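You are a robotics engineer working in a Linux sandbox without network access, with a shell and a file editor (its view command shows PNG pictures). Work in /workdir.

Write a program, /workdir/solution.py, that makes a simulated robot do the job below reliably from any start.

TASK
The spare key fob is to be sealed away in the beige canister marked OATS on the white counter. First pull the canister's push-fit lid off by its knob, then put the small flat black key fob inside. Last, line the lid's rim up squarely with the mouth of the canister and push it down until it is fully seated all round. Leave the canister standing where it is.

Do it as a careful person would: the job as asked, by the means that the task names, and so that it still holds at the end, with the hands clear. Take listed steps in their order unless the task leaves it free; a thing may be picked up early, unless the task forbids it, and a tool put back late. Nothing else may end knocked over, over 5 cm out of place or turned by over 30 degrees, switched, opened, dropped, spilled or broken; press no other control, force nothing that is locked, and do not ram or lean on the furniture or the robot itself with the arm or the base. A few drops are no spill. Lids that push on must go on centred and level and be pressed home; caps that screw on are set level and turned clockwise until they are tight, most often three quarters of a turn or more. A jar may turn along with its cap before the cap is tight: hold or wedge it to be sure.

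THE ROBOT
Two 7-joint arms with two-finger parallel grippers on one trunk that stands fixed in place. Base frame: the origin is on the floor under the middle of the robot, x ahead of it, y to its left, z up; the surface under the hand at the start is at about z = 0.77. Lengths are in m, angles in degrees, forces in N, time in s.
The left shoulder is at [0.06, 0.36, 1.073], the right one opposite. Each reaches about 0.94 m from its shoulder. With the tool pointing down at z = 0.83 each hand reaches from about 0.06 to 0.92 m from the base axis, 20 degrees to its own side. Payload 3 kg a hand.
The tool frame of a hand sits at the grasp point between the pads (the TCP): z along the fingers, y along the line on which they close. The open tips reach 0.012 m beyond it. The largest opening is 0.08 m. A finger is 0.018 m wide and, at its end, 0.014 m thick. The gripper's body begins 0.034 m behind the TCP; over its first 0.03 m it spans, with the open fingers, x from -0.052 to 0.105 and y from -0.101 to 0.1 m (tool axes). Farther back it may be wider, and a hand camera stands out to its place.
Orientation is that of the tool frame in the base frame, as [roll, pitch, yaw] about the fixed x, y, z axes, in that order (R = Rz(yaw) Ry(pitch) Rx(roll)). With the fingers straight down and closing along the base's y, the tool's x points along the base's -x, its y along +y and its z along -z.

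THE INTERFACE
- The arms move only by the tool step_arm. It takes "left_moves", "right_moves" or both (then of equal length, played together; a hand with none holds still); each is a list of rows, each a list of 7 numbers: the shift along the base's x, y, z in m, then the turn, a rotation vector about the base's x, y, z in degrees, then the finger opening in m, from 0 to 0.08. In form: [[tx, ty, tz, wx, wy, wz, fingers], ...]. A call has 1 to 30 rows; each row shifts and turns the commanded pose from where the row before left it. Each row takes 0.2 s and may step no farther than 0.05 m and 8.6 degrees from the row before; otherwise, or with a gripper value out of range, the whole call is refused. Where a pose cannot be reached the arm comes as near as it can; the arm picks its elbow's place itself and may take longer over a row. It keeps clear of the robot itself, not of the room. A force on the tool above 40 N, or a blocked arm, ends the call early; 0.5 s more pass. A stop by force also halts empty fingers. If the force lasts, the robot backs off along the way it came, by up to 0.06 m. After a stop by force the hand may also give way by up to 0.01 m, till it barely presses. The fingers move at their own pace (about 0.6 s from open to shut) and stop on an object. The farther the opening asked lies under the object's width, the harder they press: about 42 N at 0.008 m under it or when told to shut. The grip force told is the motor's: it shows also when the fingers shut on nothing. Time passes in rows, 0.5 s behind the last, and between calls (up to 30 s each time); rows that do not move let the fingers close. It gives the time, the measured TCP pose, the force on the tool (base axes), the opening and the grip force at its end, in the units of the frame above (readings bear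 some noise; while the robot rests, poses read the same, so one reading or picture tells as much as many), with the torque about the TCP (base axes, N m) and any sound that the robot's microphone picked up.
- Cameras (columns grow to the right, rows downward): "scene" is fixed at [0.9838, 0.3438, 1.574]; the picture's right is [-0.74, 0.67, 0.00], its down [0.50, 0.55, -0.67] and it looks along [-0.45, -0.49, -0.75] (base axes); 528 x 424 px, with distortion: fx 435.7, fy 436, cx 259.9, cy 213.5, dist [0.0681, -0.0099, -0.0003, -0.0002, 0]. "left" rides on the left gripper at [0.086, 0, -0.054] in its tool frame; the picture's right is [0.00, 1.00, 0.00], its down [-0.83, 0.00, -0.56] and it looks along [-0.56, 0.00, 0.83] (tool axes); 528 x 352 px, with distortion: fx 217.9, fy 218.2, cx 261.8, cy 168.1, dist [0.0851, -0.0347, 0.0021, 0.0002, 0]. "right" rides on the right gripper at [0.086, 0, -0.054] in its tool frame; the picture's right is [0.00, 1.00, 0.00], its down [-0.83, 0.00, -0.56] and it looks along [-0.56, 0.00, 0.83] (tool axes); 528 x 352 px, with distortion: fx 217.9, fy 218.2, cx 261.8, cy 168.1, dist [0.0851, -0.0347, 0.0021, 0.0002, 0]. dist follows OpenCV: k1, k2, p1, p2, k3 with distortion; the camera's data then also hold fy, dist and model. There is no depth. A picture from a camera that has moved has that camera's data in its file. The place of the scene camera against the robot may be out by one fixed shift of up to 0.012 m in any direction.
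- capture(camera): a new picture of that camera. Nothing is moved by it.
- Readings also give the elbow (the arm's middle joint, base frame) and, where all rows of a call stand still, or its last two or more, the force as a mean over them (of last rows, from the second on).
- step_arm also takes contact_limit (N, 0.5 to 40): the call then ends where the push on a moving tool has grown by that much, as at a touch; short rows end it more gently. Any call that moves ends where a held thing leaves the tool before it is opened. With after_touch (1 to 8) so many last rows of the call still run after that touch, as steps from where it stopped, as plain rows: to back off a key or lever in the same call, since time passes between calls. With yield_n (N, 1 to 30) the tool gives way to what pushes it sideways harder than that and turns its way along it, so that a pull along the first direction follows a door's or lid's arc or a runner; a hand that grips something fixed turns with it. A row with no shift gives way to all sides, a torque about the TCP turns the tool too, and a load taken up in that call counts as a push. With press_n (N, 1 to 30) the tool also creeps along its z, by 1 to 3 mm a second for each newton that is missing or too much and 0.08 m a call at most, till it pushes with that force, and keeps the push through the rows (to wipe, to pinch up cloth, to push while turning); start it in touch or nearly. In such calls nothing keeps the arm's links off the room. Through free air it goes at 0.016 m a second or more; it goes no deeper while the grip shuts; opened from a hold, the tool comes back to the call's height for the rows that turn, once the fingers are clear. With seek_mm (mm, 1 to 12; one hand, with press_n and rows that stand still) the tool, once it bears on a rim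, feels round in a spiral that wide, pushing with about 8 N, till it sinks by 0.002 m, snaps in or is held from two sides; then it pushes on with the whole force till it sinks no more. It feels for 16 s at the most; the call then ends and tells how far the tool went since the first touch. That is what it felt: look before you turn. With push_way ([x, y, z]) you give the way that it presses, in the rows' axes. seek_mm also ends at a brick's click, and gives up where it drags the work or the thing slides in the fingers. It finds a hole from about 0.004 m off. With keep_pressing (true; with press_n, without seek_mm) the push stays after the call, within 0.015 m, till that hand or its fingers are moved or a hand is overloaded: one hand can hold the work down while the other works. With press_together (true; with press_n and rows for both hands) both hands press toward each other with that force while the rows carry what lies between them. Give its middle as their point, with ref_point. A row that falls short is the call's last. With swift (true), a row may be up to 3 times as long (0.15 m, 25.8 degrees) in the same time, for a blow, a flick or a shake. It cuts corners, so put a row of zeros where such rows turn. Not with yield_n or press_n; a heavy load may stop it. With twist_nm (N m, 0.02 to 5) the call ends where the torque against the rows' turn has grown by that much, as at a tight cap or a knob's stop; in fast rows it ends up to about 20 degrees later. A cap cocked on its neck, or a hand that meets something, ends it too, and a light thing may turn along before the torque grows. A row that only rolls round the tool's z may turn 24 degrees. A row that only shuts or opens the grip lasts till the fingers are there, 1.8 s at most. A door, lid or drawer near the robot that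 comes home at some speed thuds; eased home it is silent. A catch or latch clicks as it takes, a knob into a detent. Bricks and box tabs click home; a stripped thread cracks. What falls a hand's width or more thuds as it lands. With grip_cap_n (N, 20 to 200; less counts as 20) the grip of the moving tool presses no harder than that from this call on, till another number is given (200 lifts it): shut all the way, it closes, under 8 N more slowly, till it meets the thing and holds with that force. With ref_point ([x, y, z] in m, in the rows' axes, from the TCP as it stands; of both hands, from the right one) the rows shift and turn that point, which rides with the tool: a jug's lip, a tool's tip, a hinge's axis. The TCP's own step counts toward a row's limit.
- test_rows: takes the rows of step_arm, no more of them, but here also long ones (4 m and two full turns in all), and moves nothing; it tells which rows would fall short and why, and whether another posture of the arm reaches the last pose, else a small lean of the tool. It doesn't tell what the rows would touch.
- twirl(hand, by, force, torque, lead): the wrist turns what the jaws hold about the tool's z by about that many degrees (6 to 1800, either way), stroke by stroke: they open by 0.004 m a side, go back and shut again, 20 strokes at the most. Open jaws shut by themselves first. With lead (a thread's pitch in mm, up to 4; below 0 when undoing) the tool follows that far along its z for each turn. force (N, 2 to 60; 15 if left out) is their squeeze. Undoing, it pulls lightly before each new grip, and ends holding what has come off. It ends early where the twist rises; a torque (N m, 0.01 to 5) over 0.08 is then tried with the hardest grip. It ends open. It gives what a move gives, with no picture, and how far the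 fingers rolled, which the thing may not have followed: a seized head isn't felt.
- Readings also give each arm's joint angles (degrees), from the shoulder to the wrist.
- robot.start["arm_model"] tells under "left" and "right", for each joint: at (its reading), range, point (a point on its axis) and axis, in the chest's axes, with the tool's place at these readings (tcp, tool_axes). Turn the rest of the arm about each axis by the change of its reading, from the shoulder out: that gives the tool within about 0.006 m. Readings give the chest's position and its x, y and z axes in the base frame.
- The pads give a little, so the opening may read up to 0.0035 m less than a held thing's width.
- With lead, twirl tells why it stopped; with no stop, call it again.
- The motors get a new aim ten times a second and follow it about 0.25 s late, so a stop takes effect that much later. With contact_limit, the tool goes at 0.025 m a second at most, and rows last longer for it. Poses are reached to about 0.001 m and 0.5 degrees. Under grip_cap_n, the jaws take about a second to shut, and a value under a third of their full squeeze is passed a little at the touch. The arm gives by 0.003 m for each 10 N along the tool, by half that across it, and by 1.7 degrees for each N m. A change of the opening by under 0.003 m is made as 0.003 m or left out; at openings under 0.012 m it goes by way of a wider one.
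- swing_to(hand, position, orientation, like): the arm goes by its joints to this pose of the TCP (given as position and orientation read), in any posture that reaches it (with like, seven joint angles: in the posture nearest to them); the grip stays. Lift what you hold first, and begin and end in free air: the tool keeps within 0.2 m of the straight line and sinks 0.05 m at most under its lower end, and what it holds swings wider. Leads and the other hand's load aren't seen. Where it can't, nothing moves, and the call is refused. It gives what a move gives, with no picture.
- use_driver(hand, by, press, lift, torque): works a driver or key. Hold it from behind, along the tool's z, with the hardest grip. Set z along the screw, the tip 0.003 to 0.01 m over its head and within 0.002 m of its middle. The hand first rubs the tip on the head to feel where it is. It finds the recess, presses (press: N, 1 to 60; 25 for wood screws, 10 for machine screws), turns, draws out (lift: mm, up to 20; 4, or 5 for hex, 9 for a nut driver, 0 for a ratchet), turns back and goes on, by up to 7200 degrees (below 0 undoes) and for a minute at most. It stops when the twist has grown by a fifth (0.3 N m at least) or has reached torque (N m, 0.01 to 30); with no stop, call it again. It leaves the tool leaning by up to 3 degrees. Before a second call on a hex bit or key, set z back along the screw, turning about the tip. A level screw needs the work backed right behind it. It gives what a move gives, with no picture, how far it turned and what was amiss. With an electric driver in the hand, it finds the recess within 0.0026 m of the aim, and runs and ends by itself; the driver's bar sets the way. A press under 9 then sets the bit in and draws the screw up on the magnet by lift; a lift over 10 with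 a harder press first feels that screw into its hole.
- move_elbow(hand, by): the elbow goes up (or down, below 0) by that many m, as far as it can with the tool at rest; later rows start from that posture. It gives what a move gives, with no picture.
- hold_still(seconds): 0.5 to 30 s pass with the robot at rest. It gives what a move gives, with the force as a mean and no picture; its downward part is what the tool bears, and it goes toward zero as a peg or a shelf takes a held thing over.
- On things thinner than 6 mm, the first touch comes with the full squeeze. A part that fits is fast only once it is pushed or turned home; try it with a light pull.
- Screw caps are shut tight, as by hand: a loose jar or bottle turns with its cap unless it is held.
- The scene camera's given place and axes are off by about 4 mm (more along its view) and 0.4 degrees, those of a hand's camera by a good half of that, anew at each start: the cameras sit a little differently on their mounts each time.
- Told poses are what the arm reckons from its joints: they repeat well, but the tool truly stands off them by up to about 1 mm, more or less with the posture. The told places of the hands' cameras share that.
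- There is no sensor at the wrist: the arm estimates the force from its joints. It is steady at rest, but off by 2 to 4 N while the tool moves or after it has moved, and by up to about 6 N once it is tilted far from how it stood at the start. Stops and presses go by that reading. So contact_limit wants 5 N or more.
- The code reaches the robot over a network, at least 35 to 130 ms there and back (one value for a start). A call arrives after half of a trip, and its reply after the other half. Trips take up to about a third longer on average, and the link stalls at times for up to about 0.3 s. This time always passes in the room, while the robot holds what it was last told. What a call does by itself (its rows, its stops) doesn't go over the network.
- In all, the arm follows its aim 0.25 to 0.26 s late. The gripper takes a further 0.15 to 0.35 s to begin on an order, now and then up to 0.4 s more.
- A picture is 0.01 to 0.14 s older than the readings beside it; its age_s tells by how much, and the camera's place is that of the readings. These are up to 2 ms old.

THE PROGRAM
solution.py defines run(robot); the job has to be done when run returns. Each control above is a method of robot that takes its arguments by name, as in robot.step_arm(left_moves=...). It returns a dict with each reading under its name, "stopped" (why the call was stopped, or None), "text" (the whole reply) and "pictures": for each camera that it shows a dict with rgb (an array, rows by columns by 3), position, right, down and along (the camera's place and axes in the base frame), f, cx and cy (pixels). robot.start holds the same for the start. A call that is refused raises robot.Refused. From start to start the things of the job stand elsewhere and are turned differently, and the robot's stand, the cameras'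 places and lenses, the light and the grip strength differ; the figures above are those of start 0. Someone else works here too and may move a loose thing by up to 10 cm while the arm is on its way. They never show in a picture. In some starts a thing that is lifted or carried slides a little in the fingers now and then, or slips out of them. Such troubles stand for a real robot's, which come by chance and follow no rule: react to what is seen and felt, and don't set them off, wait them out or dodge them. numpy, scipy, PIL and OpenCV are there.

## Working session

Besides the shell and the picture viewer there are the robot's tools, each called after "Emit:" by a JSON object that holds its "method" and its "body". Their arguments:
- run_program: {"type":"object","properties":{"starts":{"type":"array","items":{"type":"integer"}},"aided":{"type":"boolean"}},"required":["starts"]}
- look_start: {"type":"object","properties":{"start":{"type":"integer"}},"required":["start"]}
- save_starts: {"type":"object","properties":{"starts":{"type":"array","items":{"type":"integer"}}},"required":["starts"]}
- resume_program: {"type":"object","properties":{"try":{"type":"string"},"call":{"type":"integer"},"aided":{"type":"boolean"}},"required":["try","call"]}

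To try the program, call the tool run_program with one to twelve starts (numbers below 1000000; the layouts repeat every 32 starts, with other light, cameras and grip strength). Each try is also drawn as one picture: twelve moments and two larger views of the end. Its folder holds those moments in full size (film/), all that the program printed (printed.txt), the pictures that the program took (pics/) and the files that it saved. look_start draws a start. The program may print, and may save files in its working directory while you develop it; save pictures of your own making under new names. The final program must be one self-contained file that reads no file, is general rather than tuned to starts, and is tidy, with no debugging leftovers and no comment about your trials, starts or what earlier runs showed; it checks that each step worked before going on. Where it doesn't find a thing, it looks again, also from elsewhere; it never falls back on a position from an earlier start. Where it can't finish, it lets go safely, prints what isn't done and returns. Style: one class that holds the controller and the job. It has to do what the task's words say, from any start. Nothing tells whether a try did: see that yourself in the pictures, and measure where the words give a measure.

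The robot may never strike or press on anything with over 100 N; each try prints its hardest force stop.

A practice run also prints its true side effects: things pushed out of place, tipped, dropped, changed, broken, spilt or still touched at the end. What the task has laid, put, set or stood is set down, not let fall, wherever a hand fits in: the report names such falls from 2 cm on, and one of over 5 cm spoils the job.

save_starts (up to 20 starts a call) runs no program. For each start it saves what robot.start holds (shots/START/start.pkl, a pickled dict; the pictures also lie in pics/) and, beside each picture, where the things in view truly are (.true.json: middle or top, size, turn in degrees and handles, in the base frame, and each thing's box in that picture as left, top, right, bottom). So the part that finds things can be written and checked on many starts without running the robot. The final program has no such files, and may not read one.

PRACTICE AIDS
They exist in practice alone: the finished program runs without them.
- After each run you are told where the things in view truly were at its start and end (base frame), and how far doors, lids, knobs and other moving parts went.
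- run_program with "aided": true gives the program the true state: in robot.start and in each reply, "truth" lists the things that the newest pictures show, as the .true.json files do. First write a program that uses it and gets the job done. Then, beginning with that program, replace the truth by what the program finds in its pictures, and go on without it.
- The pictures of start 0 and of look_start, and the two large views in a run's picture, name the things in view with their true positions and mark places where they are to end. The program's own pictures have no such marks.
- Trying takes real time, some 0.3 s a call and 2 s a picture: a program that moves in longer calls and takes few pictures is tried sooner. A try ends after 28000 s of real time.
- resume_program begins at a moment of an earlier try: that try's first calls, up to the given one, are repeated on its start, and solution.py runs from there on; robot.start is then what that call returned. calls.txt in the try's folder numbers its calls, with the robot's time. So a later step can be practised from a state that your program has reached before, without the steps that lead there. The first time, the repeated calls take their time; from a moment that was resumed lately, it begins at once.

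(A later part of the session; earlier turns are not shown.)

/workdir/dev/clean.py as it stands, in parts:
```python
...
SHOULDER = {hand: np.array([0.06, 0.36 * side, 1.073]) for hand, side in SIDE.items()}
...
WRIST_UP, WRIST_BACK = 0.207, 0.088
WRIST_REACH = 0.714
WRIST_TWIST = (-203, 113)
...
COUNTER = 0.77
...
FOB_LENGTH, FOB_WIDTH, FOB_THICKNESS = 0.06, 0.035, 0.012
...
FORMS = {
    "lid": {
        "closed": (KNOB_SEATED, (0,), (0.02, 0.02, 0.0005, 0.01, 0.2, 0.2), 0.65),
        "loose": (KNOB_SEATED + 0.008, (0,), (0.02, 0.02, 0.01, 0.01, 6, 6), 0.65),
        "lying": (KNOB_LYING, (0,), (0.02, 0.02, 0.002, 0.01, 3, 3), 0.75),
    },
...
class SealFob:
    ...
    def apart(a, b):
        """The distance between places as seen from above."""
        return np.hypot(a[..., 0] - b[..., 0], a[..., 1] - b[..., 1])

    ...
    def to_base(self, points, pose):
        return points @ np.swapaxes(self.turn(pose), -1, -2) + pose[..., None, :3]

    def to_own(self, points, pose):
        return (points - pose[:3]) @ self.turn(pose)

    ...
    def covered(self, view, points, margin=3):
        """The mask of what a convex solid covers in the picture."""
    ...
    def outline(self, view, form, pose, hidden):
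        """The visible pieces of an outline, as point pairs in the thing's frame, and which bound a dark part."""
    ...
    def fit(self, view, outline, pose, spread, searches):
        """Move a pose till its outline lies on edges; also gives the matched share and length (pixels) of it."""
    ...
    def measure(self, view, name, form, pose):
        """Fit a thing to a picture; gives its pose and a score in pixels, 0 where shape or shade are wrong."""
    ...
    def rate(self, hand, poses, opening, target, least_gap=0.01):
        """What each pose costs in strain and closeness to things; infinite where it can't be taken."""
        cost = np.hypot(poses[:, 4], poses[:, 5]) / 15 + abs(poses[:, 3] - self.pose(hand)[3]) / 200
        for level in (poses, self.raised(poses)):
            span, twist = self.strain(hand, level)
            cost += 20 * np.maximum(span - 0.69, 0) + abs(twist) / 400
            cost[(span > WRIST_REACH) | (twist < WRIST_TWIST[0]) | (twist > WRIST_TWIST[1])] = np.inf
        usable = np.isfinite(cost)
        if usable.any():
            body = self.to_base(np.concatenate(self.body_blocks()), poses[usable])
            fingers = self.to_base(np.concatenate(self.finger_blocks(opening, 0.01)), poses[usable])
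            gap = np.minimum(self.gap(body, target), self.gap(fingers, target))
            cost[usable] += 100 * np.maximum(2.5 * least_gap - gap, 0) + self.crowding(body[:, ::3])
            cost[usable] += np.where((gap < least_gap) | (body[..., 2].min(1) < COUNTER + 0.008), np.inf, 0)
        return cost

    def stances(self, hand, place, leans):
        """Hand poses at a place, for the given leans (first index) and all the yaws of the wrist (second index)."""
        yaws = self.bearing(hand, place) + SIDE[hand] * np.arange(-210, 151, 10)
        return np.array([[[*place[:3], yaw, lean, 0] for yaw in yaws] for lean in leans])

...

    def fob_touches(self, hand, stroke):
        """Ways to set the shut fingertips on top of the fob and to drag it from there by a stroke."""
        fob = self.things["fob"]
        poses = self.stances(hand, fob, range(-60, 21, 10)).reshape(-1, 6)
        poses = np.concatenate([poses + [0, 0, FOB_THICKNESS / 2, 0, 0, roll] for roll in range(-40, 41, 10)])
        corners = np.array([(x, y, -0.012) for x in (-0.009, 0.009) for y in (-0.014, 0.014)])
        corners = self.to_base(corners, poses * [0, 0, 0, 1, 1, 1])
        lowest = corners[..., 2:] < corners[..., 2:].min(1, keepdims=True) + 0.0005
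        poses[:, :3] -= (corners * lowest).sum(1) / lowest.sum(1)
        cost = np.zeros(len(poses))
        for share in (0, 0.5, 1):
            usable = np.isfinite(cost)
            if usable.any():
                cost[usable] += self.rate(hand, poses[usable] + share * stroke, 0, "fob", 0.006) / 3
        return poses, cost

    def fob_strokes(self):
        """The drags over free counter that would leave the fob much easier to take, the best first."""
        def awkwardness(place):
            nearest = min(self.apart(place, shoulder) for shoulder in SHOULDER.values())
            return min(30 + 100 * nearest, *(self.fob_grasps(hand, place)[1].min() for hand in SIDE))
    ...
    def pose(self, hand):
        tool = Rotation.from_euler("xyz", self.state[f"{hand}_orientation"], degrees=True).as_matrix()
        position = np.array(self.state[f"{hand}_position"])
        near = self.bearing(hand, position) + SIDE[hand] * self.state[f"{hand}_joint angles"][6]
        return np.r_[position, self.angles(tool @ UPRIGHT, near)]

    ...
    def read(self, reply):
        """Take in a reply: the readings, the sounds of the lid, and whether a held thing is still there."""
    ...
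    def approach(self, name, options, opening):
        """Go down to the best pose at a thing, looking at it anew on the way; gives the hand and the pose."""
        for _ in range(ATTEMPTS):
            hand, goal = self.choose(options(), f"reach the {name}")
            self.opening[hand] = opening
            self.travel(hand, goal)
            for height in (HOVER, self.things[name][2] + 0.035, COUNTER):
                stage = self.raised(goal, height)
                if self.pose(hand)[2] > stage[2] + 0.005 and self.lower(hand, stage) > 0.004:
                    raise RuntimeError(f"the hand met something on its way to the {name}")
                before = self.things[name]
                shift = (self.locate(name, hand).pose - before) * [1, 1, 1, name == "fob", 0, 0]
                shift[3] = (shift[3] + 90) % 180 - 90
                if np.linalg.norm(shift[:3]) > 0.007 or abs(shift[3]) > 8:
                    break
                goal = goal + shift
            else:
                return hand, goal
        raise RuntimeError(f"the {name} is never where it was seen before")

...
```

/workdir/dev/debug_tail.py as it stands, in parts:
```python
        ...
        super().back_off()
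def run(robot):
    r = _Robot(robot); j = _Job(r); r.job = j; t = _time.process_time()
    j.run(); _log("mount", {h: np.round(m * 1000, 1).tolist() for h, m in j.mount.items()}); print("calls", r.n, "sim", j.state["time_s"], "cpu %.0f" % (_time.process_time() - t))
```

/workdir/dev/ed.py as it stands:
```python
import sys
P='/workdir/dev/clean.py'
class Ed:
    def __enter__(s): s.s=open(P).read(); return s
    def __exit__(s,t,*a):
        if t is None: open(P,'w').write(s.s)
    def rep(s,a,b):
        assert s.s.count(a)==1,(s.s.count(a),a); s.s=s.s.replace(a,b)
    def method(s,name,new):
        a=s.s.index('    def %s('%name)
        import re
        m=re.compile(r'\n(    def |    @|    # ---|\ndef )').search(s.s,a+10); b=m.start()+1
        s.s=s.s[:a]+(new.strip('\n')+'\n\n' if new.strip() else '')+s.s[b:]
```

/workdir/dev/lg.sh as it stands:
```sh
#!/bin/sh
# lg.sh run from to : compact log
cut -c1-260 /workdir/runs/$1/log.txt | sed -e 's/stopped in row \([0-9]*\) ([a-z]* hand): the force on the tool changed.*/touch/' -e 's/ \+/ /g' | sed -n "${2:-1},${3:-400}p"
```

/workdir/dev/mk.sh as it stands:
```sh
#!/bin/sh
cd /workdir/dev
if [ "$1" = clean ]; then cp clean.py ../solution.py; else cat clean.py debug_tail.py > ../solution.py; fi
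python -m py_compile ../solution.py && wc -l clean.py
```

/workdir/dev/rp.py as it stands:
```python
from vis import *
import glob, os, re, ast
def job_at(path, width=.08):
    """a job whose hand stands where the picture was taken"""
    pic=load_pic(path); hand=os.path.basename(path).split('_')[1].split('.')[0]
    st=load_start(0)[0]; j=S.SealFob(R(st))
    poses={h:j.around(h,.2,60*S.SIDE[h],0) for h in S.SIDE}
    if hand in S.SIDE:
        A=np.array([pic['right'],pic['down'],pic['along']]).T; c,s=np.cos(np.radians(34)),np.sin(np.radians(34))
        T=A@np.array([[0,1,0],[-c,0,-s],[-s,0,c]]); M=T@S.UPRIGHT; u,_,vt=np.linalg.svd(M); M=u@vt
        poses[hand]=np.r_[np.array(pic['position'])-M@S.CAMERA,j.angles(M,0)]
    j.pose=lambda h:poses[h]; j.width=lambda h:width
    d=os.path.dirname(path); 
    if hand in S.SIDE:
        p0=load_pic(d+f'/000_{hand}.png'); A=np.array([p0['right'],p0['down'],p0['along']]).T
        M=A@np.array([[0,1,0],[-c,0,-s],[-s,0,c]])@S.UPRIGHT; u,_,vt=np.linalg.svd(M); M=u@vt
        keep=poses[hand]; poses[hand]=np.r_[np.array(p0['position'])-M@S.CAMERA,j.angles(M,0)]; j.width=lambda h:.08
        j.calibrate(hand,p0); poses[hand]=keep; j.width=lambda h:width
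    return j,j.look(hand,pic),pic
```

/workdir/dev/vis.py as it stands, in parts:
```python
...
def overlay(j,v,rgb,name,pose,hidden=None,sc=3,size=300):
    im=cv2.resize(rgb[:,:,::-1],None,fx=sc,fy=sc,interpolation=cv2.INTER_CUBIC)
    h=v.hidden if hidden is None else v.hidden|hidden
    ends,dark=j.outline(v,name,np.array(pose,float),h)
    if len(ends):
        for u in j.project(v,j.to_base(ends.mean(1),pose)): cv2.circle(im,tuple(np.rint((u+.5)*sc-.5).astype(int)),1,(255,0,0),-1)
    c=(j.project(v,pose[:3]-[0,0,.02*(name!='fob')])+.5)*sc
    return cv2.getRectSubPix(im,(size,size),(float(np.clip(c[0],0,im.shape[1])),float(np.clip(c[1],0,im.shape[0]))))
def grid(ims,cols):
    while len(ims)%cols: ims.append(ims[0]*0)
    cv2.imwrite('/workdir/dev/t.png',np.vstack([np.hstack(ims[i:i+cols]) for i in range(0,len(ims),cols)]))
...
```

Emit:
{"method": "run_program", "body": {"starts": [2,19,21,27], "aided": true}}

```text
start 2: the program ran to its end; ended at 142 s after 98 calls; force stops 0; side effects: none; picture: runs/011_start2/film.png
truly, at the start (base frame, m): canister middle [0.746, -0.002, 0.837], turned -24.0 degrees; key fob middle [0.802, 0.118, 0.776], turned -45.0 degrees; lid middle [0.746, -0.002, 0.913], turned -24.0 degrees
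truly, at the end (base frame, m): canister middle [0.744, -0.003, 0.837], turned -23.0 degrees; key fob middle [0.752, -0.008, 0.78], turned -41.0 degrees; plant stake middle [0.545, -0.29, 0.772], turned -132.0 degrees
truly, parts that move: litter bin lid turns from 0 (shut) to 80 (open) degrees: -0 at the start, -0 to -0 on the way, -0 at the end; litter bin clasp turns from 0 (shut) to 80 (open) degrees: -0 at the start, -0 to -0 on the way, -0 at the end
Done: the fob is in the canister and the lid is pressed home.
calls 98 sim 142.0 cpu 7

start 19: the program ran to its end; ended at 146 s after 92 calls; force stops 0; side effects: none; picture: runs/011_start19/film.png
truly, at the start (base frame, m): canister middle [0.791, -0.097, 0.837], turned -8.0 degrees; key fob middle [0.878, 0.048, 0.776], turned -147.0 degrees; lid middle [0.791, -0.097, 0.913], turned -8.0 degrees; plant stake middle [0.544, -0.361, 0.772], turned -132.0 degrees; power bank middle [0.643, -0.453, 0.778], turned -133.0 degrees; paper towel roll middle [0.933, -0.311, 0.918], turned -135.0 degrees
truly, at the end (base frame, m): canister middle [0.791, -0.098, 0.837], turned -8.0 degrees; key fob middle [0.803, -0.108, 0.78], turned 52.0 degrees; plant stake middle [0.544, -0.361, 0.772], turned -132.0 degrees
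truly, parts that move: litter bin lid turns from 0 (shut) to 80 (open) degrees: -0 at the start, -0 to -0 on the way, -0 at the end; litter bin clasp turns from 0 (shut) to 80 (open) degrees: -0 at the start, -0 to -0 on the way, -0 at the end
Done: the fob is in the canister and the lid is pressed home.
calls 92 sim 145.5 cpu 12

start 21: the program ran to its end; ended at 167 s after 89 calls; force stops 0; side effects: none; picture: runs/011_start21/film.png
truly, at the start (base frame, m): canister middle [0.769, -0.069, 0.837], turned -146.0 degrees; key fob middle [0.901, 0.123, 0.776], turned -161.0 degrees; lid middle [0.769, -0.069, 0.913], turned -146.0 degrees; plant stake middle [0.58, -0.255, 0.772], turned -132.0 degrees
truly, at the end (base frame, m): canister middle [0.769, -0.069, 0.837], turned -146.0 degrees; key fob middle [0.957, 0.139, 0.776], turned -161.0 degrees
truly, parts that move: litter bin lid turns from 0 (shut) to 80 (open) degrees: -0 at the start, -0 to -0 on the way, -0 at the end
Trouble: there is no clear way to reach the fob.
Trouble: there is no clear way to reach the fob.
Trouble: there is no clear way to reach the fob.
Trouble: there is no clear way to reach the fob.
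Trouble: there is no clear way to reach the fob.
Trouble: there is no clear way to reach the fob.
Trouble: there is no clear way to reach the fob.
Trouble: there is no clear way to reach the fob.
Not done: the fob is not in the canister; the lid is not pressed home.
calls 89 sim 166.9 cpu 93

start 27: the program ran to its end; ended at 156 s after 103 calls; force stops 0; side effects: none; picture: runs/011_start27/film.png
truly, at the start (base frame, m): canister middle [0.759, -0.133, 0.837], turned -130.0 degrees; key fob middle [0.905, 0.135, 0.776], turned 28.0 degrees; lid middle [0.759, -0.133, 0.913], turned -130.0 degrees
truly, at the end (base frame, m): canister middle [0.76, -0.134, 0.837], turned -130.0 degrees; plant stake middle [0.545, -0.29, 0.772], turned -132.0 degrees
truly, parts that move: litter bin lid turns from 0 (shut) to 80 (open) degrees: -0 at the start, -0 to -0 on the way, -0 at the end
Done: the fob is in the canister and the lid is pressed home.
calls 103 sim 155.9 cpu 16
```

```bash
cd /workdir && for s in 2 19 21 27; do echo "== $s"; dev/lg.sh 011_start$s | grep -v -e capture | sed -n '/strokes/,/inside\|TROUBLE/p' | head -36 | grep -v 'see can' | sed -e 's/c(0[^)]*) l([^)]*)//' | cut -c1-150; done
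```

```text
== 2
 strokes []
 CHOOSE reach the fob {'left': 4.52, 'right': inf}
23 39s r 9 [0.4799 -0.3601 1.1998|24.7 0.2 0.2] F [0.5, 0.9, -0.7] w 0.0257 q7 -24.0  k(0.802 0.118 0.776 t0)
 -> left [0.7925 0.1224 0.7845|-66.0 3.0 0.0] [ 0.68 -50.191]
25 42s l 11 [0.7911 0.1222 0.9915|-65.8 2.9 0.1] F [0.6, -0.7, -0.2] w 0.08 q7 -47.4  k(0.802 0.118 0.776 t0)
26 43s l 1 [0.7930 0.1232 0.9887|-66.2 2.9 0.1] F [0.9, -0.8, -1.1] w 0.08 q7 -47.9  k(0.802 0.118 0.776 t0)
 see fob flat left [0.7994 0.1161 0.7760|135.0 0.0 -0.0] 159/159 err mm [-2.6 -1.9 -0. ]
28 50s l 30 c [0.7900 0.1229 0.8415|-65.4 3.1 0.1] F [-3.3, -2.3, -1.9] w 0.08 q7 -47.2  k(0.802 0.118 0.776 t0)
29 52s l 6 c [0.7897 0.1229 0.8125|-65.4 3.1 0.1] F [0.8, -1.5, -0.8] w 0.08 q7 -47.2  k(0.802 0.118 0.776 t0)
 see fob flat left [0.8009 0.1157 0.7747|135.1 0.0 0.0] 286/286 err mm [-1.1 -2.3 -1.3]
31 54s l 6 c [0.7918 0.1238 0.7829|-64.9 3.1 -0.0] F [0.5, -2.2, -0.2] w 0.08 q7 -46.9 STOP touch
32 55s l 1 c [0.7932 0.1249 0.7832|-64.9 3.1 0.1] F [-0.1, -2.6, -0.9] w 0.08 q7 -47.0  k(0.802 0.118 0.776 t0)
 see fob flat left [0.8016 0.1153 0.7746|135.4 -0.0 -0.0] 187/187 err mm [-0.4 -2.7 -1.4]
34 56s l 3 c [0.7932 0.1248 0.7829|-64.4 2.6 -0.1] F [-0.6, -2.5, -1.1] w 0.08 q7 -46.3 STOP touch
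35 58s l 1 [0.7932 0.1249 0.7828|-64.4 2.6 -0.1] F [-0.7, -2.3, -1.2] w 0.0357 q7 -46.3  k(0.800 0.114 0.776 t0)
36 60s l 6 [0.7932 0.1236 0.7974|-64.4 3.1 0.0] F [1.0, 0.2, -2.2] w 0.0357 q7 -46.4  k(0.801 0.112 0.791 t0)
37 63s l 10 [0.7927 0.1232 0.9904|-64.9 3.1 0.0] F [-0.2, -2.0, 0.4] w 0.0357 q7 -46.4  k(0.800 0.112 0.984 t0)
 CHOOSE reach the canister {'left': 0.59}
 -> left [0.7420 0.0015 0.8855|-47.8 0.0 0.0] [ 0.683 -20.031]
39 65s l 7 [0.7421 0.0012 0.9902|-48.1 -0.0 -0.1] F [-0.9, -0.5, 0.7] w 0.0357 q7 -19.2  k(0.752 -0.007 0.983 t3)
41 68s l 11 c [0.7401 0.0000 0.9397|-47.6 -0.0 -0.1] F [-1.1, -2.3, -0.4] w 0.0357 q7 -18.4  k(0.750 -0.008 0.932 t3)
43 72s l 11 c [0.7398 0.0007 0.8846|-47.6 -0.0 0.4] F [0.8, -1.9, 1.1] w 0.0357 q7 -18.1  k(0.750 -0.008 0.877 t3)
45 73s l 1 [0.7397 0.0006 0.8849|-47.6 -0.0 0.4] F [0.2, -1.8, 0.4] w 0.0415 q7 -18.1  k(0.751 -0.007 0.780 t0)
46 75s l 6 [0.7394 0.0004 0.9891|-47.6 -0.1 0.4] F [-1.5, -3.0, -0.4] w 0.0415 q7 -18.3  k(0.751 -0.007 0.780 t0)
 inside True
== 19
 strokes []
 CHOOSE reach the fob {'left': 11.81, 'right': inf}
22 43s r 8 [0.4805 -0.3602 1.1992|25.0 0.2 -0.2] F [-0.8, -2.8, -0.3] w 0.0259 q7 -24.7  k(0.878 0.048 0.776 t0)
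 -> left [0.8764 0.0446 0.7872|123.0 -45.0 0.0] [ 0.713 101.573]
24 50s l 27 [0.8755 0.0461 0.9901|123.1 -44.9 0.2] F [-3.7, -0.4, -0.5] w 0.0799 q7 117.1  k(0.878 0.048 0.776 t0)
 see fob flat left [0.8765 0.0458 0.7761|32.6 0.0 -0.0] 135/135 err mm [-1.5 -2.2 0.1]
26 58s l 30 c [0.8749 0.0447 0.8402|122.6 -44.9 0.2] F [-3.7, 1.0, -0.6] w 0.0799 q7 108.3  k(0.878 0.048 0.776 t0)
27 60s l 6 c [0.8750 0.0451 0.8100|122.6 -45.0 0.1] F [-3.5, 1.8, 0.9] w 0.0799 q7 107.2  k(0.878 0.048 0.776 t0)
 see fob flat left [0.8753 0.0454 0.7746|32.6 -0.0 -0.0] 329/329 err mm [-2.7 -2.6 -1.4]
29 61s l 5 c [0.8752 0.0458 0.7858|122.6 -44.9 0.2] F [-4.0, -0.2, 0.2] w 0.0799 q7 106.9  k(0.878 0.048 0.776 t0)
 see fob flat left [0.8752 0.0456 0.7743|32.6 -0.0 -0.0] 400/400 err mm [-2.8 -2.4 -1.7]
31 63s l 3 c [0.8754 0.0460 0.7844|122.5 -45.0 0.1] F [-2.6, 0.1, 0.5] w 0.0799 q7 106.8 STOP touch
32 64s l 1 [0.8754 0.0460 0.7845|123.0 -45.0 0.1] F [-2.0, -0.8, -0.2] w 0.0594 q7 107.1  k(0.876 0.047 0.776 t0)
33 66s l 6 [0.8754 0.0449 0.8006|122.3 -44.9 -0.4] F [-3.5, 1.0, 1.0] w 0.0594 q7 107.0  k(0.876 0.046 0.792 t0)
34 69s l 10 [0.8754 0.0456 0.9895|122.6 -44.9 0.0] F [-2.7, 1.4, -0.2] w 0.0594 q7 116.2  k(0.876 0.046 0.981 t0)
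 CHOOSE reach the canister {'left': 4.94}
 -> left [0.7880 -0.0948 0.9191|-32.0 24.0 0.0] [0.694 0.019]
36 74s l 24 [0.7882 -0.0944 0.9906|-31.8 23.7 -0.1] F [-3.5, -1.0, 1.0] w 0.0594 q7 6.5  k(0.796 -0.098 0.987 t69)
38 78s l 11 c [0.7869 -0.0960 0.9397|-32.2 24.1 0.2] F [-2.2, -1.1, -0.5] w 0.0594 q7 7.1  k(0.795 -0.099 0.937 t69)
40 79s l 5 c [0.7873 -0.0966 0.9183|-32.2 24.1 0.2] F [-3.1, -0.7, 0.2] w 0.0594 q7 7.2  k(0.795 -0.100 0.915 t69)
42 81s l 1 [0.7874 -0.0966 0.9184|-32.2 24.1 0.2] F [-3.0, -0.7, 0.4] w 0.0659 q7 7.2 ['heard: thud']  k(0.803 -0.108 0.780 t0)
43 83s l 4 [0.7876 -0.0965 0.9900|-32.2 24.0 0.2] F [-3.1, 0.8, -0.9] w 0.0659 q7 6.2  k(0.803 -0.108 0.780 t0)
 inside True
== 21
 strokes []
 CHOOSE reach the fob {'left': 6.14, 'right': inf}
23 46s r 9 [0.4796 -0.3592 1.1992|25.1 0.6 0.2] F [1.1, 0.5, 0.6] w 0.0255 q7 -26.5  k(0.901 0.123 0.776 t0)
 -> left [0.8992 0.1224 0.7873|-160.7 -39.0 0.0] [ 0.713 -112.16 ]
25 53s l 30 [0.8631 0.1350 1.0097|-160.8 -35.4 0.0] F [1.7, 1.2, -0.3] w 0.0801 q7 -128.4  k(0.901 0.123 0.776 t0)
26 55s l 1 [0.8989 0.1231 0.9899|-160.8 -39.0 -0.0] F [1.2, 2.1, -0.7] w 0.0801 q7 -127.3  k(0.901 0.123 0.776 t0)
 see fob flat left [0.9007 0.1249 0.7761|18.7 -0.0 0.0] 134/134 err mm [-0.3 1.9 0.1]
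28 62s l 30 c [0.9021 0.1269 0.8400|-161.4 -39.0 0.0] F [1.5, 2.0, 1.2] w 0.0801 q7 -121.4  k(0.910 0.126 0.776 t0)
29 63s l 6 c [0.9023 0.1275 0.8100|-161.3 -39.0 0.0] F [2.5, 2.0, -0.2] w 0.0801 q7 -120.5  k(0.957 0.139 0.776 t0)
 see fob flat left [0.9572 0.1404 0.7755|18.5 -0.0 0.0] 307/307 err mm [ 0.2 1.4 -0.5]
 CHOOSE reach the fob {'left': inf, 'right': inf}
TROUBLE RuntimeError: there is no clear way to reach the fob ['run', 'put_fob_in', 'take', 'approach', 'choose', 'choose']
 strokes [[-0.07, 0.03], [-0.08, 0.0], [-0.12, -0.05], [-0.06, 0.06]]
 CHOOSE reach the fob {'left': inf, 'right': inf}
TROUBLE RuntimeError: there is no clear way to reach the fob ['run', 'put_fob_in', 'take', 'approach', 'choose', 'choose']
 strokes [[-0.07, 0.03], [-0.08, 0.0], [-0.12, -0.05], [-0.06, 0.06]]
 CHOOSE reach the fob {'left': inf, 'right': inf}
TROUBLE RuntimeError: there is no clear way to reach the fob ['run', 'put_fob_in', 'take', 'approach', 'choose', 'choose']
 strokes [[-0.07, 0.03], [-0.08, 0.0], [-0.12, -0.05], [-0.06, 0.06]]
 CHOOSE reach the fob {'left': inf, 'right': inf}
TROUBLE RuntimeError: there is no clear way to reach the fob ['run', 'put_fob_in', 'take', 'approach', 'choose', 'choose']
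 strokes [[-0.07, 0.03], [-0.08, 0.0], [-0.12, -0.05], [-0.06, 0.06]]
 CHOOSE reach the fob {'left': inf, 'right': inf}
TROUBLE RuntimeError: there is no clear way to reach the fob ['run', 'put_fob_in', 'take', 'approach', 'choose', 'choose']
 strokes [[-0.07, 0.03], [-0.08, 0.0], [-0.12, -0.05], [-0.06, 0.06]]
 CHOOSE reach the fob {'left': inf, 'right': inf}
TROUBLE RuntimeError: there is no clear way to reach the fob ['run', 'put_fob_in', 'take', 'approach', 'choose', 'choose']
 strokes [[-0.07, 0.03], [-0.08, 0.0], [-0.12, -0.05], [-0.06, 0.06]]
 CHOOSE reach the fob {'left': inf, 'right': inf}
TROUBLE RuntimeError: there is no clear way to reach the fob ['run', 'put_fob_in', 'take', 'approach', 'choose', 'choose']
 strokes [[-0.07, 0.03], [-0.08, 0.0], [-0.12, -0.05], [-0.06, 0.06]]
 CHOOSE reach the fob {'left': inf, 'right': inf}
TROUBLE RuntimeError: there is no clear way to reach the fob ['run', 'put_fob_in', 'take', 'approach', 'choose', 'choose']
== 27
 strokes []
 CHOOSE reach the fob {'left': 7.18, 'right': inf}
22 47s r 17 [0.4804 -0.3586 1.1998|25.1 -0.1 0.1] F [-1.7, 1.6, -1.3] w 0.0253 q7 -20.8  k(0.905 0.135 0.776 t0)
 -> left [0.8941 0.1334 0.7873|-151.6 -39.0 0.0] [ 0.714 -103.429]
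24 54s l 29 [0.8946 0.1352 0.9907|-151.5 -39.0 0.2] F [-2.1, -1.7, 0.5] w 0.08 q7 -117.1  k(0.905 0.135 0.776 t0)
25 56s l 1 [0.8941 0.1330 0.9887|-151.5 -39.0 0.2] F [-0.3, -0.2, 0.5] w 0.08 q7 -116.9  k(0.905 0.135 0.776 t0)
 see fob flat left [0.9036 0.1353 0.7760|27.6 0.0 -0.0] 132/132 err mm [-1.4 0.3 -0. ]
 CHOOSE reach the fob {'left': 7.49, 'right': inf}
 -> left [0.9036 0.1353 0.7873|-162.4 -39.0 0.0] [ 0.712 -114.668]
28 58s l 4 [0.9035 0.1348 0.9909|-162.7 -39.0 -0.2] F [0.0, -1.0, -0.6] w 0.08 q7 -128.2  k(0.905 0.135 0.776 t0)
 see fob flat left [0.9039 0.1355 0.7760|207.3 -0.0 -0.0] 132/132 err mm [-1.1 0.5 -0. ]
30 65s l 30 c [0.9037 0.1348 0.8409|-162.4 -39.1 -0.2] F [0.5, 0.6, -0.3] w 0.08 q7 -120.9  k(0.905 0.135 0.776 t0)
31 66s l 6 c [0.9037 0.1350 0.8110|-162.4 -39.0 -0.2] F [0.8, 0.9, 0.7] w 0.08 q7 -120.2  k(0.905 0.135 0.776 t0)
 see fob flat left [0.9034 0.1346 0.7734|207.5 -0.0 0.0] 318/318 err mm [-1.6 -0.4 -2.6]
33 68s l 6 c [0.9038 0.1345 0.7841|-162.4 -39.0 -0.2] F [-0.9, 0.0, 1.4] w 0.08 q7 -119.9  k(0.905 0.135 0.776 t0)
 see fob flat left [0.9032 0.1344 0.7723|207.6 -0.0 0.0] 391/391 err mm [-1.8 -0.6 -3.7]
35 70s l 3 c [0.9037 0.1338 0.7829|-162.9 -39.2 -0.3] F [-0.1, 0.3, 5.3] w 0.08 q7 -120.0  k(0.905 0.135 0.776 t0)
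36 71s l 1 [0.9037 0.1329 0.7829|-162.8 -39.2 -0.1] F [-0.9, -0.5, 5.9] w 0.0345 q7 -120.1  k(0.909 0.132 0.776 t1)
37 73s l 6 [0.9024 0.1359 0.7940|-162.0 -38.7 0.2] F [0.1, -1.9, -0.5] w 0.0345 q7 -119.8  k(0.907 0.135 0.787 t1)
38 74s l 2 [0.9037 0.1340 0.7987|-162.8 -39.0 -0.2] F [-0.9, -1.0, -0.2] w 0.0345 q7 -120.2  k(0.908 0.133 0.792 t1)
39 76s l 10 [0.9022 0.1340 0.9900|-162.4 -39.1 -0.1] F [0.4, -0.1, -0.5] w 0.0345 q7 -127.5  k(0.907 0.133 0.983 t1)
 CHOOSE reach the canister {'left': 3.06}
 -> left [0.7557 -0.1298 0.8916|-35.2 20.0 0.0] [ 0.698 -0.072]
41 82s l 21 [0.7565 -0.1298 0.9902|-35.4 20.0 0.2] F [-0.6, 0.0, -0.4] w 0.0345 q7 -4.4  k(0.761 -0.134 0.984 t60)
43 84s l 11 c [0.7569 -0.1290 0.9395|-35.0 20.0 0.2] F [-1.3, -1.8, -0.3] w 0.0343 q7 -5.2  k(0.761 -0.133 0.933 t60)
45 87s l 10 c [0.7561 -0.1291 0.8901|-35.3 20.0 -0.4] F [-1.4, -1.4, 1.1] w 0.0343 q7 -6.3  k(0.760 -0.133 0.879 t60)
47 89s l 1 [0.7560 -0.1292 0.8901|-35.3 20.0 -0.4] F [-1.4, -1.5, 1.4] w 0.0403 q7 -6.3  k(0.750 -0.146 0.780 t0)
48 90s l 5 [0.7563 -0.1287 0.9902|-35.3 20.0 -0.3] F [-1.4, -0.8, 0.5] w 0.0403 q7 -5.1  k(0.750 -0.146 0.780 t0)
 inside False
```

```bash
cd /workdir/dev && python - <<'E'
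from ed import *
with Ed() as e:
    e.method('fob_touches','''
    def fob_touches(self, hand, stroke):
        """Ways to set the shut fingertips on the fob, at its middle or its near end, and to drag it by a stroke."""
        fob = self.things["fob"]
        near_end = np.sign(self.to_own(SHOULDER[hand], fob)) * [0.023, 0.009, 0]
        places = self.to_base(np.array([0 * near_end, near_end]), fob)
        poses = np.concatenate([self.stances(hand, place, range(-60, 21, 10)).reshape(-1, 6) + [0, 0, 0, 0, 0, roll]
                                for place in places for roll in range(-40, 41, 10)])
        poses[:, 2] = COUNTER + FOB_THICKNESS
        cost = 60 * self.apart(poses, fob)
        corners = np.array([(x, y, -0.012) for x in (-0.009, 0.009) for y in (-0.014, 0.014)])
        corners = self.to_base(corners, poses * [0, 0, 0, 1, 1, 1])
        lowest = corners[..., 2:] < corners[..., 2:].min(1, keepdims=True) + 0.0005
        poses[:, :3] -= (corners * lowest).sum(1) / lowest.sum(1)
        for share in (0, 0.5, 1):
            usable = np.isfinite(cost)
            if usable.any():
                cost[usable] += self.rate(hand, poses[usable] + share * stroke, 0, "fob", 0.006) / 3
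        return poses, cost
''')
    e.rep("WRIST_REACH = 0.714","WRIST_REACH = 0.718")
    e.rep("cost += 20 * np.maximum(span - 0.69, 0) + abs(twist) / 400","cost += 20 * np.maximum(span - 0.69, 0) + 500 * np.maximum(span - 0.713, 0) + abs(twist) / 400")
    e.rep('[1, 1, 1, name == "fob", 0, 0]','[1, 1, name == "lid", name == "fob", 0, 0]')
E
./mk.sh; grep -n . ../runs/011_start21/calls.txt | sed -n 28,36p | cut -c1-100; cd ..; dev/lg.sh 011_start27 | grep -A12 'inside False' | cut -c1-150
```

```text
1043 clean.py
28:28 61.5 s step_arm
29:29 63.2 s step_arm
30:30 63.3 s capture
31:31 65.2 s hold_still
32:32 71.8 s step_arm
33:33 73.2 s step_arm
34:34 73.2 s capture
35:35 73.6 s capture
36:36 73.8 s capture
 inside False
 CHOOSE look into the canister {'left': 2.37, 'right': 0.65}
50 95s l 15 [0.4816 0.3591 1.2007|-24.9 -0.1 -0.2] F [-1.4, -0.2, 0.4] w 0.0403 q7 -13.4 c(0.760 -0.133 0.837 t0) l(0.587 -0.156 0.792 t0) k(0.750 -0.
 -> right [0.7684 -0.0937 1.0050|78.0 0.0 0.0] [ 0.683 -57.376]
52 98s r 11 [0.7683 -0.0938 1.0056|77.9 -0.0 0.2] F [-2.5, -0.5, -0.3] w 0.0253 q7 -57.5 c(0.760 -0.133 0.837 t0) l(0.587 -0.156 0.792 t0) k(0.750 -0.
53 capture right
54 capture right
55 capture left
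 see canister open left [0.7508 -0.1288 0.9049|-0.0 0.0 -0.0] 177/177 err mm [-9.2 4.2 -0.1]
 inside True
 CHOOSE reach the lid {'left': 1.79, 'right': 0.75}
 -> right [0.5864 -0.1569 0.8116|41.1 0.0 0.0] [ 0.479 -20. ]
57 101s r 6 [0.5864 -0.1567 0.9896|41.2 0.4 -0.2] F [-1.4, 1.8, 0.7] w 0.0503 q7 -20.6 c(0.760 -0.133 0.837 t0) l(0.587 -0.156 0.792 t0) k(0.750 -0.14
```

Emit:
{"method": "resume_program", "body": {"try": "011_start21", "call": 33, "aided": true}}

```text
start 21: the program crashed; ended at 73 s after 0 calls; force stops 0; side effects: none; picture: runs/012_start21/film.png
truly, at the start (base frame, m): canister middle [0.769, -0.069, 0.837], turned -146.0 degrees; key fob middle [0.901, 0.123, 0.776], turned -161.0 degrees; lid middle [0.769, -0.069, 0.913], turned -146.0 degrees; plant stake middle [0.58, -0.255, 0.772], turned -132.0 degrees
truly, at the end (base frame, m): canister middle [0.769, -0.069, 0.837], turned -146.0 degrees; key fob middle [0.957, 0.139, 0.776], turned -161.0 degrees
truly, parts that move: litter bin lid turns from 0 (shut) to 80 (open) degrees: -0 at the start, -0 to -0 on the way, -0 at the end
Traceback (most recent call last):
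  File "solution.py", line 1092, in run
    j.run(); _log("mount", {h: np.round(m * 1000, 1).tolist() for h, m in j.mount.items()}); print("calls", r.n, "sim", j.state["time_s"], "cpu %.0f" % (_time.process_time() - t))
    ~~~~~^^
  File "solution.py", line 1026, in run
    self.survey()
    ~~~~~~~~~~~^^
  File "solution.py", line 480, in survey
    self.calibrate(hand, pictures[hand])
                         ~~~~~~~~^^^^^^
KeyError: 'left'
```

```bash
cd /workdir/dev && python - <<'E'
s=open('debug_tail.py').read()
s=s.replace("def run(robot):\n","def run(robot):\n    if 'left' not in robot.start.get('pictures', {}):\n        robot.start['pictures'] = {c: robot.capture(camera=c)['pictures'][c] for c in ('left', 'right', 'scene')}\n")
open('debug_tail.py','w').write(s)
E
./mk.sh; grep -H mount ../runs/0{09,10,11}_*/log.txt | cut -c9-; ls ../runs/011_start27/pics/*.png | sed -n 14,22p; cat > t_x.py <<'E'
from rp import *
ims=[]
L=sorted(glob.glob('../runs/011_start27/pics/*.png'))
for path,w in [(L[15],.04),(L[16],.025),(L[18],.04)]:
    j,v,pic=job_at(path,w); p=np.array([.760,-.133,.905,0,0,0]); print(path,j.mount)
    q,sh,m=j.fit(v,lambda at:j.outline(v,'open',at,v.hidden),p,S.FORMS['canister']['open'][2],(9,6,4,2.5,2.5,2.5)); print(j.pose(v.camera),(q-p)*1000,sh,m,j.measure(v,'canister','open',p)[1],np.percentile(v.tone[j.covered(v,j.to_base(j.models['open'][0][0],q),-2)&~v.hidden],[10,50,90],0))
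    ims.append(overlay(j,v,pic['rgb'],'open',q,sc=2,size=460))
grid(ims,3)
E
python t_x.py
```

```text
1043 clean.py
009_start10/log.txt:mount {'left': [4.0, -0.5, -0.1], 'right': [-3.6, 0.2, 0.3]}
009_start18/log.txt:mount {'left': [3.0, 0.1, 0.6], 'right': [-2.6, -0.4, -0.7]}
009_start26/log.txt:mount {'left': [-5.2, 1.2, 5.8], 'right': [-0.3, -1.5, -3.3]}
009_start5/log.txt:mount {'left': [-0.6, 0.2, -0.1], 'right': [0.6, -0.1, 1.3]}
010_start1/log.txt:mount {'left': [0.9, -3.3, 3.8], 'right': [-3.2, -2.0, 1.5]}
010_start10/log.txt:mount {'left': [4.0, -0.5, -0.1], 'right': [-3.6, 0.2, 0.3]}
010_start14/log.txt:mount {'left': [1.5, 1.0, -2.1], 'right': [1.6, 1.2, -1.0]}
010_start16/log.txt:mount {'left': [-2.3, -0.2, 0.3], 'right': [3.2, 0.0, -4.0]}
010_start19/log.txt:mount {'left': [-2.3, 3.1, 2.1], 'right': [-0.4, -2.2, 3.0]}
010_start2/log.txt:mount {'left': [5.4, -0.9, -6.5], 'right': [0.7, -0.6, -0.8]}
010_start20/log.txt:mount {'left': [-0.3, -0.3, 2.6], 'right': [1.7, -0.2, -0.9]}
010_start21/log.txt:mount {'left': [0.2, 0.6, 1.6], 'right': [2.1, -0.0, -1.8]}
010_start24/log.txt:mount {'left': [-0.1, 2.7, 4.7], 'right': [-1.6, 2.5, 3.4]}
010_start27/log.txt:mount {'left': [-2.7, 0.9, 2.6], 'right': [-0.1, -1.0, 2.2]}
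010_start3/log.txt:mount {'left': [1.4, -1.0, -1.5], 'right': [-0.6, -1.9, -1.9]}
010_start9/log.txt:mount {'left': [-2.6, -1.5, 3.3], 'right': [1.4, 1.6, -2.3]}
011_start19/log.txt:mount {'left': [-2.3, 3.1, 2.1], 'right': [-0.4, -2.2, 3.0]}
011_start2/log.txt:mount {'left': [5.4, -0.9, -6.5], 'right': [0.7, -0.6, -0.8]}
011_start21/log.txt:mount {'left': [0.2, 0.6, 1.6], 'right': [2.1, -0.0, -1.8]}
011_start27/log.txt:mount {'left': [-2.7, 0.9, 2.6], 'right': [-0.1, -1.0, 2.2]}
../runs/011_start27/pics/055_left.png
../runs/011_start27/pics/058_left.png
../runs/011_start27/pics/061_left.png
../runs/011_start27/pics/066_right.png
../runs/011_start27/pics/067_right.png
../runs/011_start27/pics/068_left.png
../runs/011_start27/pics/072_right.png
../runs/011_start27/pics/075_right.png
../runs/011_start27/pics/077_right.png
../runs/011_start27/pics/061_left.png {'left': array([-0., -0.,  0.]), 'right': array([0., 0., 0.])}
[  0.76  -0.13   0.99 -35.3   20.19  -0.34] [  -0.96   -0.54   -1.1    -0.   -291.32  149.2 ] 0.7293661342850496 435.0908651214035 231.4574446303618 [[-2.48 -0.   -0.01]
 [-1.92  0.13  0.05]
 [-1.29  0.26  0.1 ]]
../runs/011_start27/pics/066_right.png {'left': array([0., 0., 0.]), 'right': array([ 0., -0.,  0.])}
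[ 0.77 -0.09  1.01 77.87  0.28  0.15] [  1.25   1.86   0.05  -0.    60.19 -55.26] 0.987152809438617 461.0281779765321 0.0 [[-2.35 -0.06 -0.04]
 [-1.57  0.07  0.02]
 [-0.82  0.13  0.04]]
../runs/011_start27/pics/068_left.png {'left': array([-0., -0.,  0.]), 'right': array([0., 0., 0.])}
[  0.48   0.36   1.2  -24.85   0.13  -0.16] [ -9.7    2.8   -0.08   0.    -0.05 -11.15] 0.9383197458310937 211.85388244445002 186.52546811120095 [[-2.11  0.1   0.03]
 [-1.71  0.24  0.1 ]
 [-1.49  0.33  0.12]]
```

View /workdir/dev/t.png

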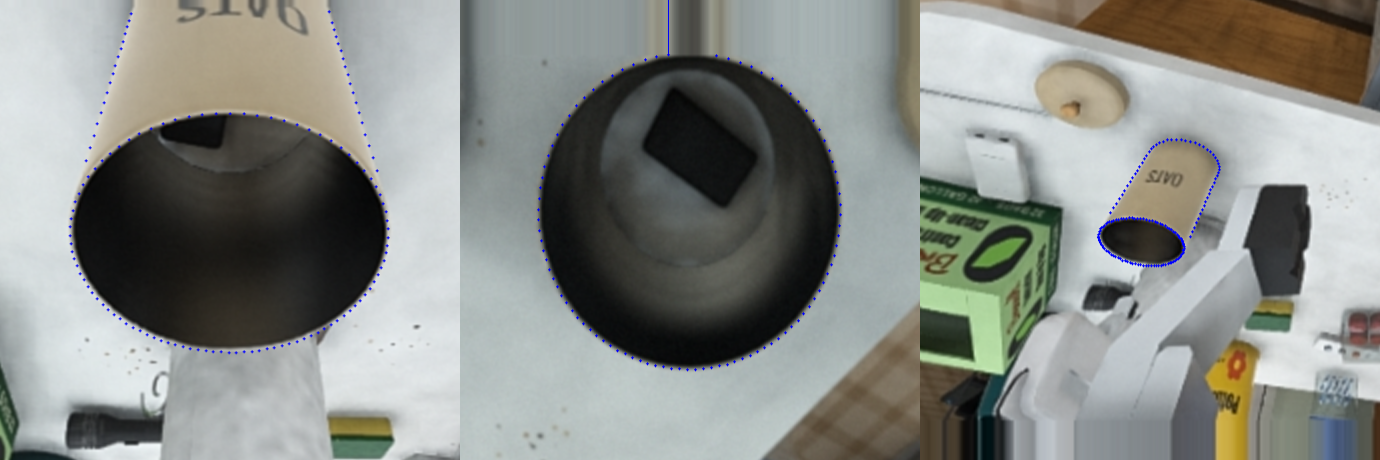

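Emit:
{"method": "resume_program", "body": {"try": "011_start21", "call": 33, "aided": true}}

```text
start 21: the program ran to its end; ended at 300 s after 135 calls; force stops 0; side effects: none; picture: runs/013_start21/film.png
truly, at the start (base frame, m): canister middle [0.769, -0.069, 0.837], turned -146.0 degrees; key fob middle [0.901, 0.123, 0.776], turned -161.0 degrees; lid middle [0.769, -0.069, 0.913], turned -146.0 degrees; plant stake middle [0.58, -0.255, 0.772], turned -132.0 degrees
truly, at the end (base frame, m): canister middle [0.769, -0.068, 0.837], turned -146.0 degrees; key fob middle [0.767, -0.067, 0.78], turned 148.0 degrees
truly, parts that move: litter bin lid turns from 0 (shut) to 80 (open) degrees: -0 at the start, -0 to -0 on the way, -0 at the end; litter bin clasp turns from 0 (shut) to 80 (open) degrees: -0 at the start, -0 to -0 on the way, -0 at the end
Trouble: the fob slipped from the fingers.
Done: the fob is in the canister and the lid is pressed home.
calls 132 sim 299.9 cpu 43
```

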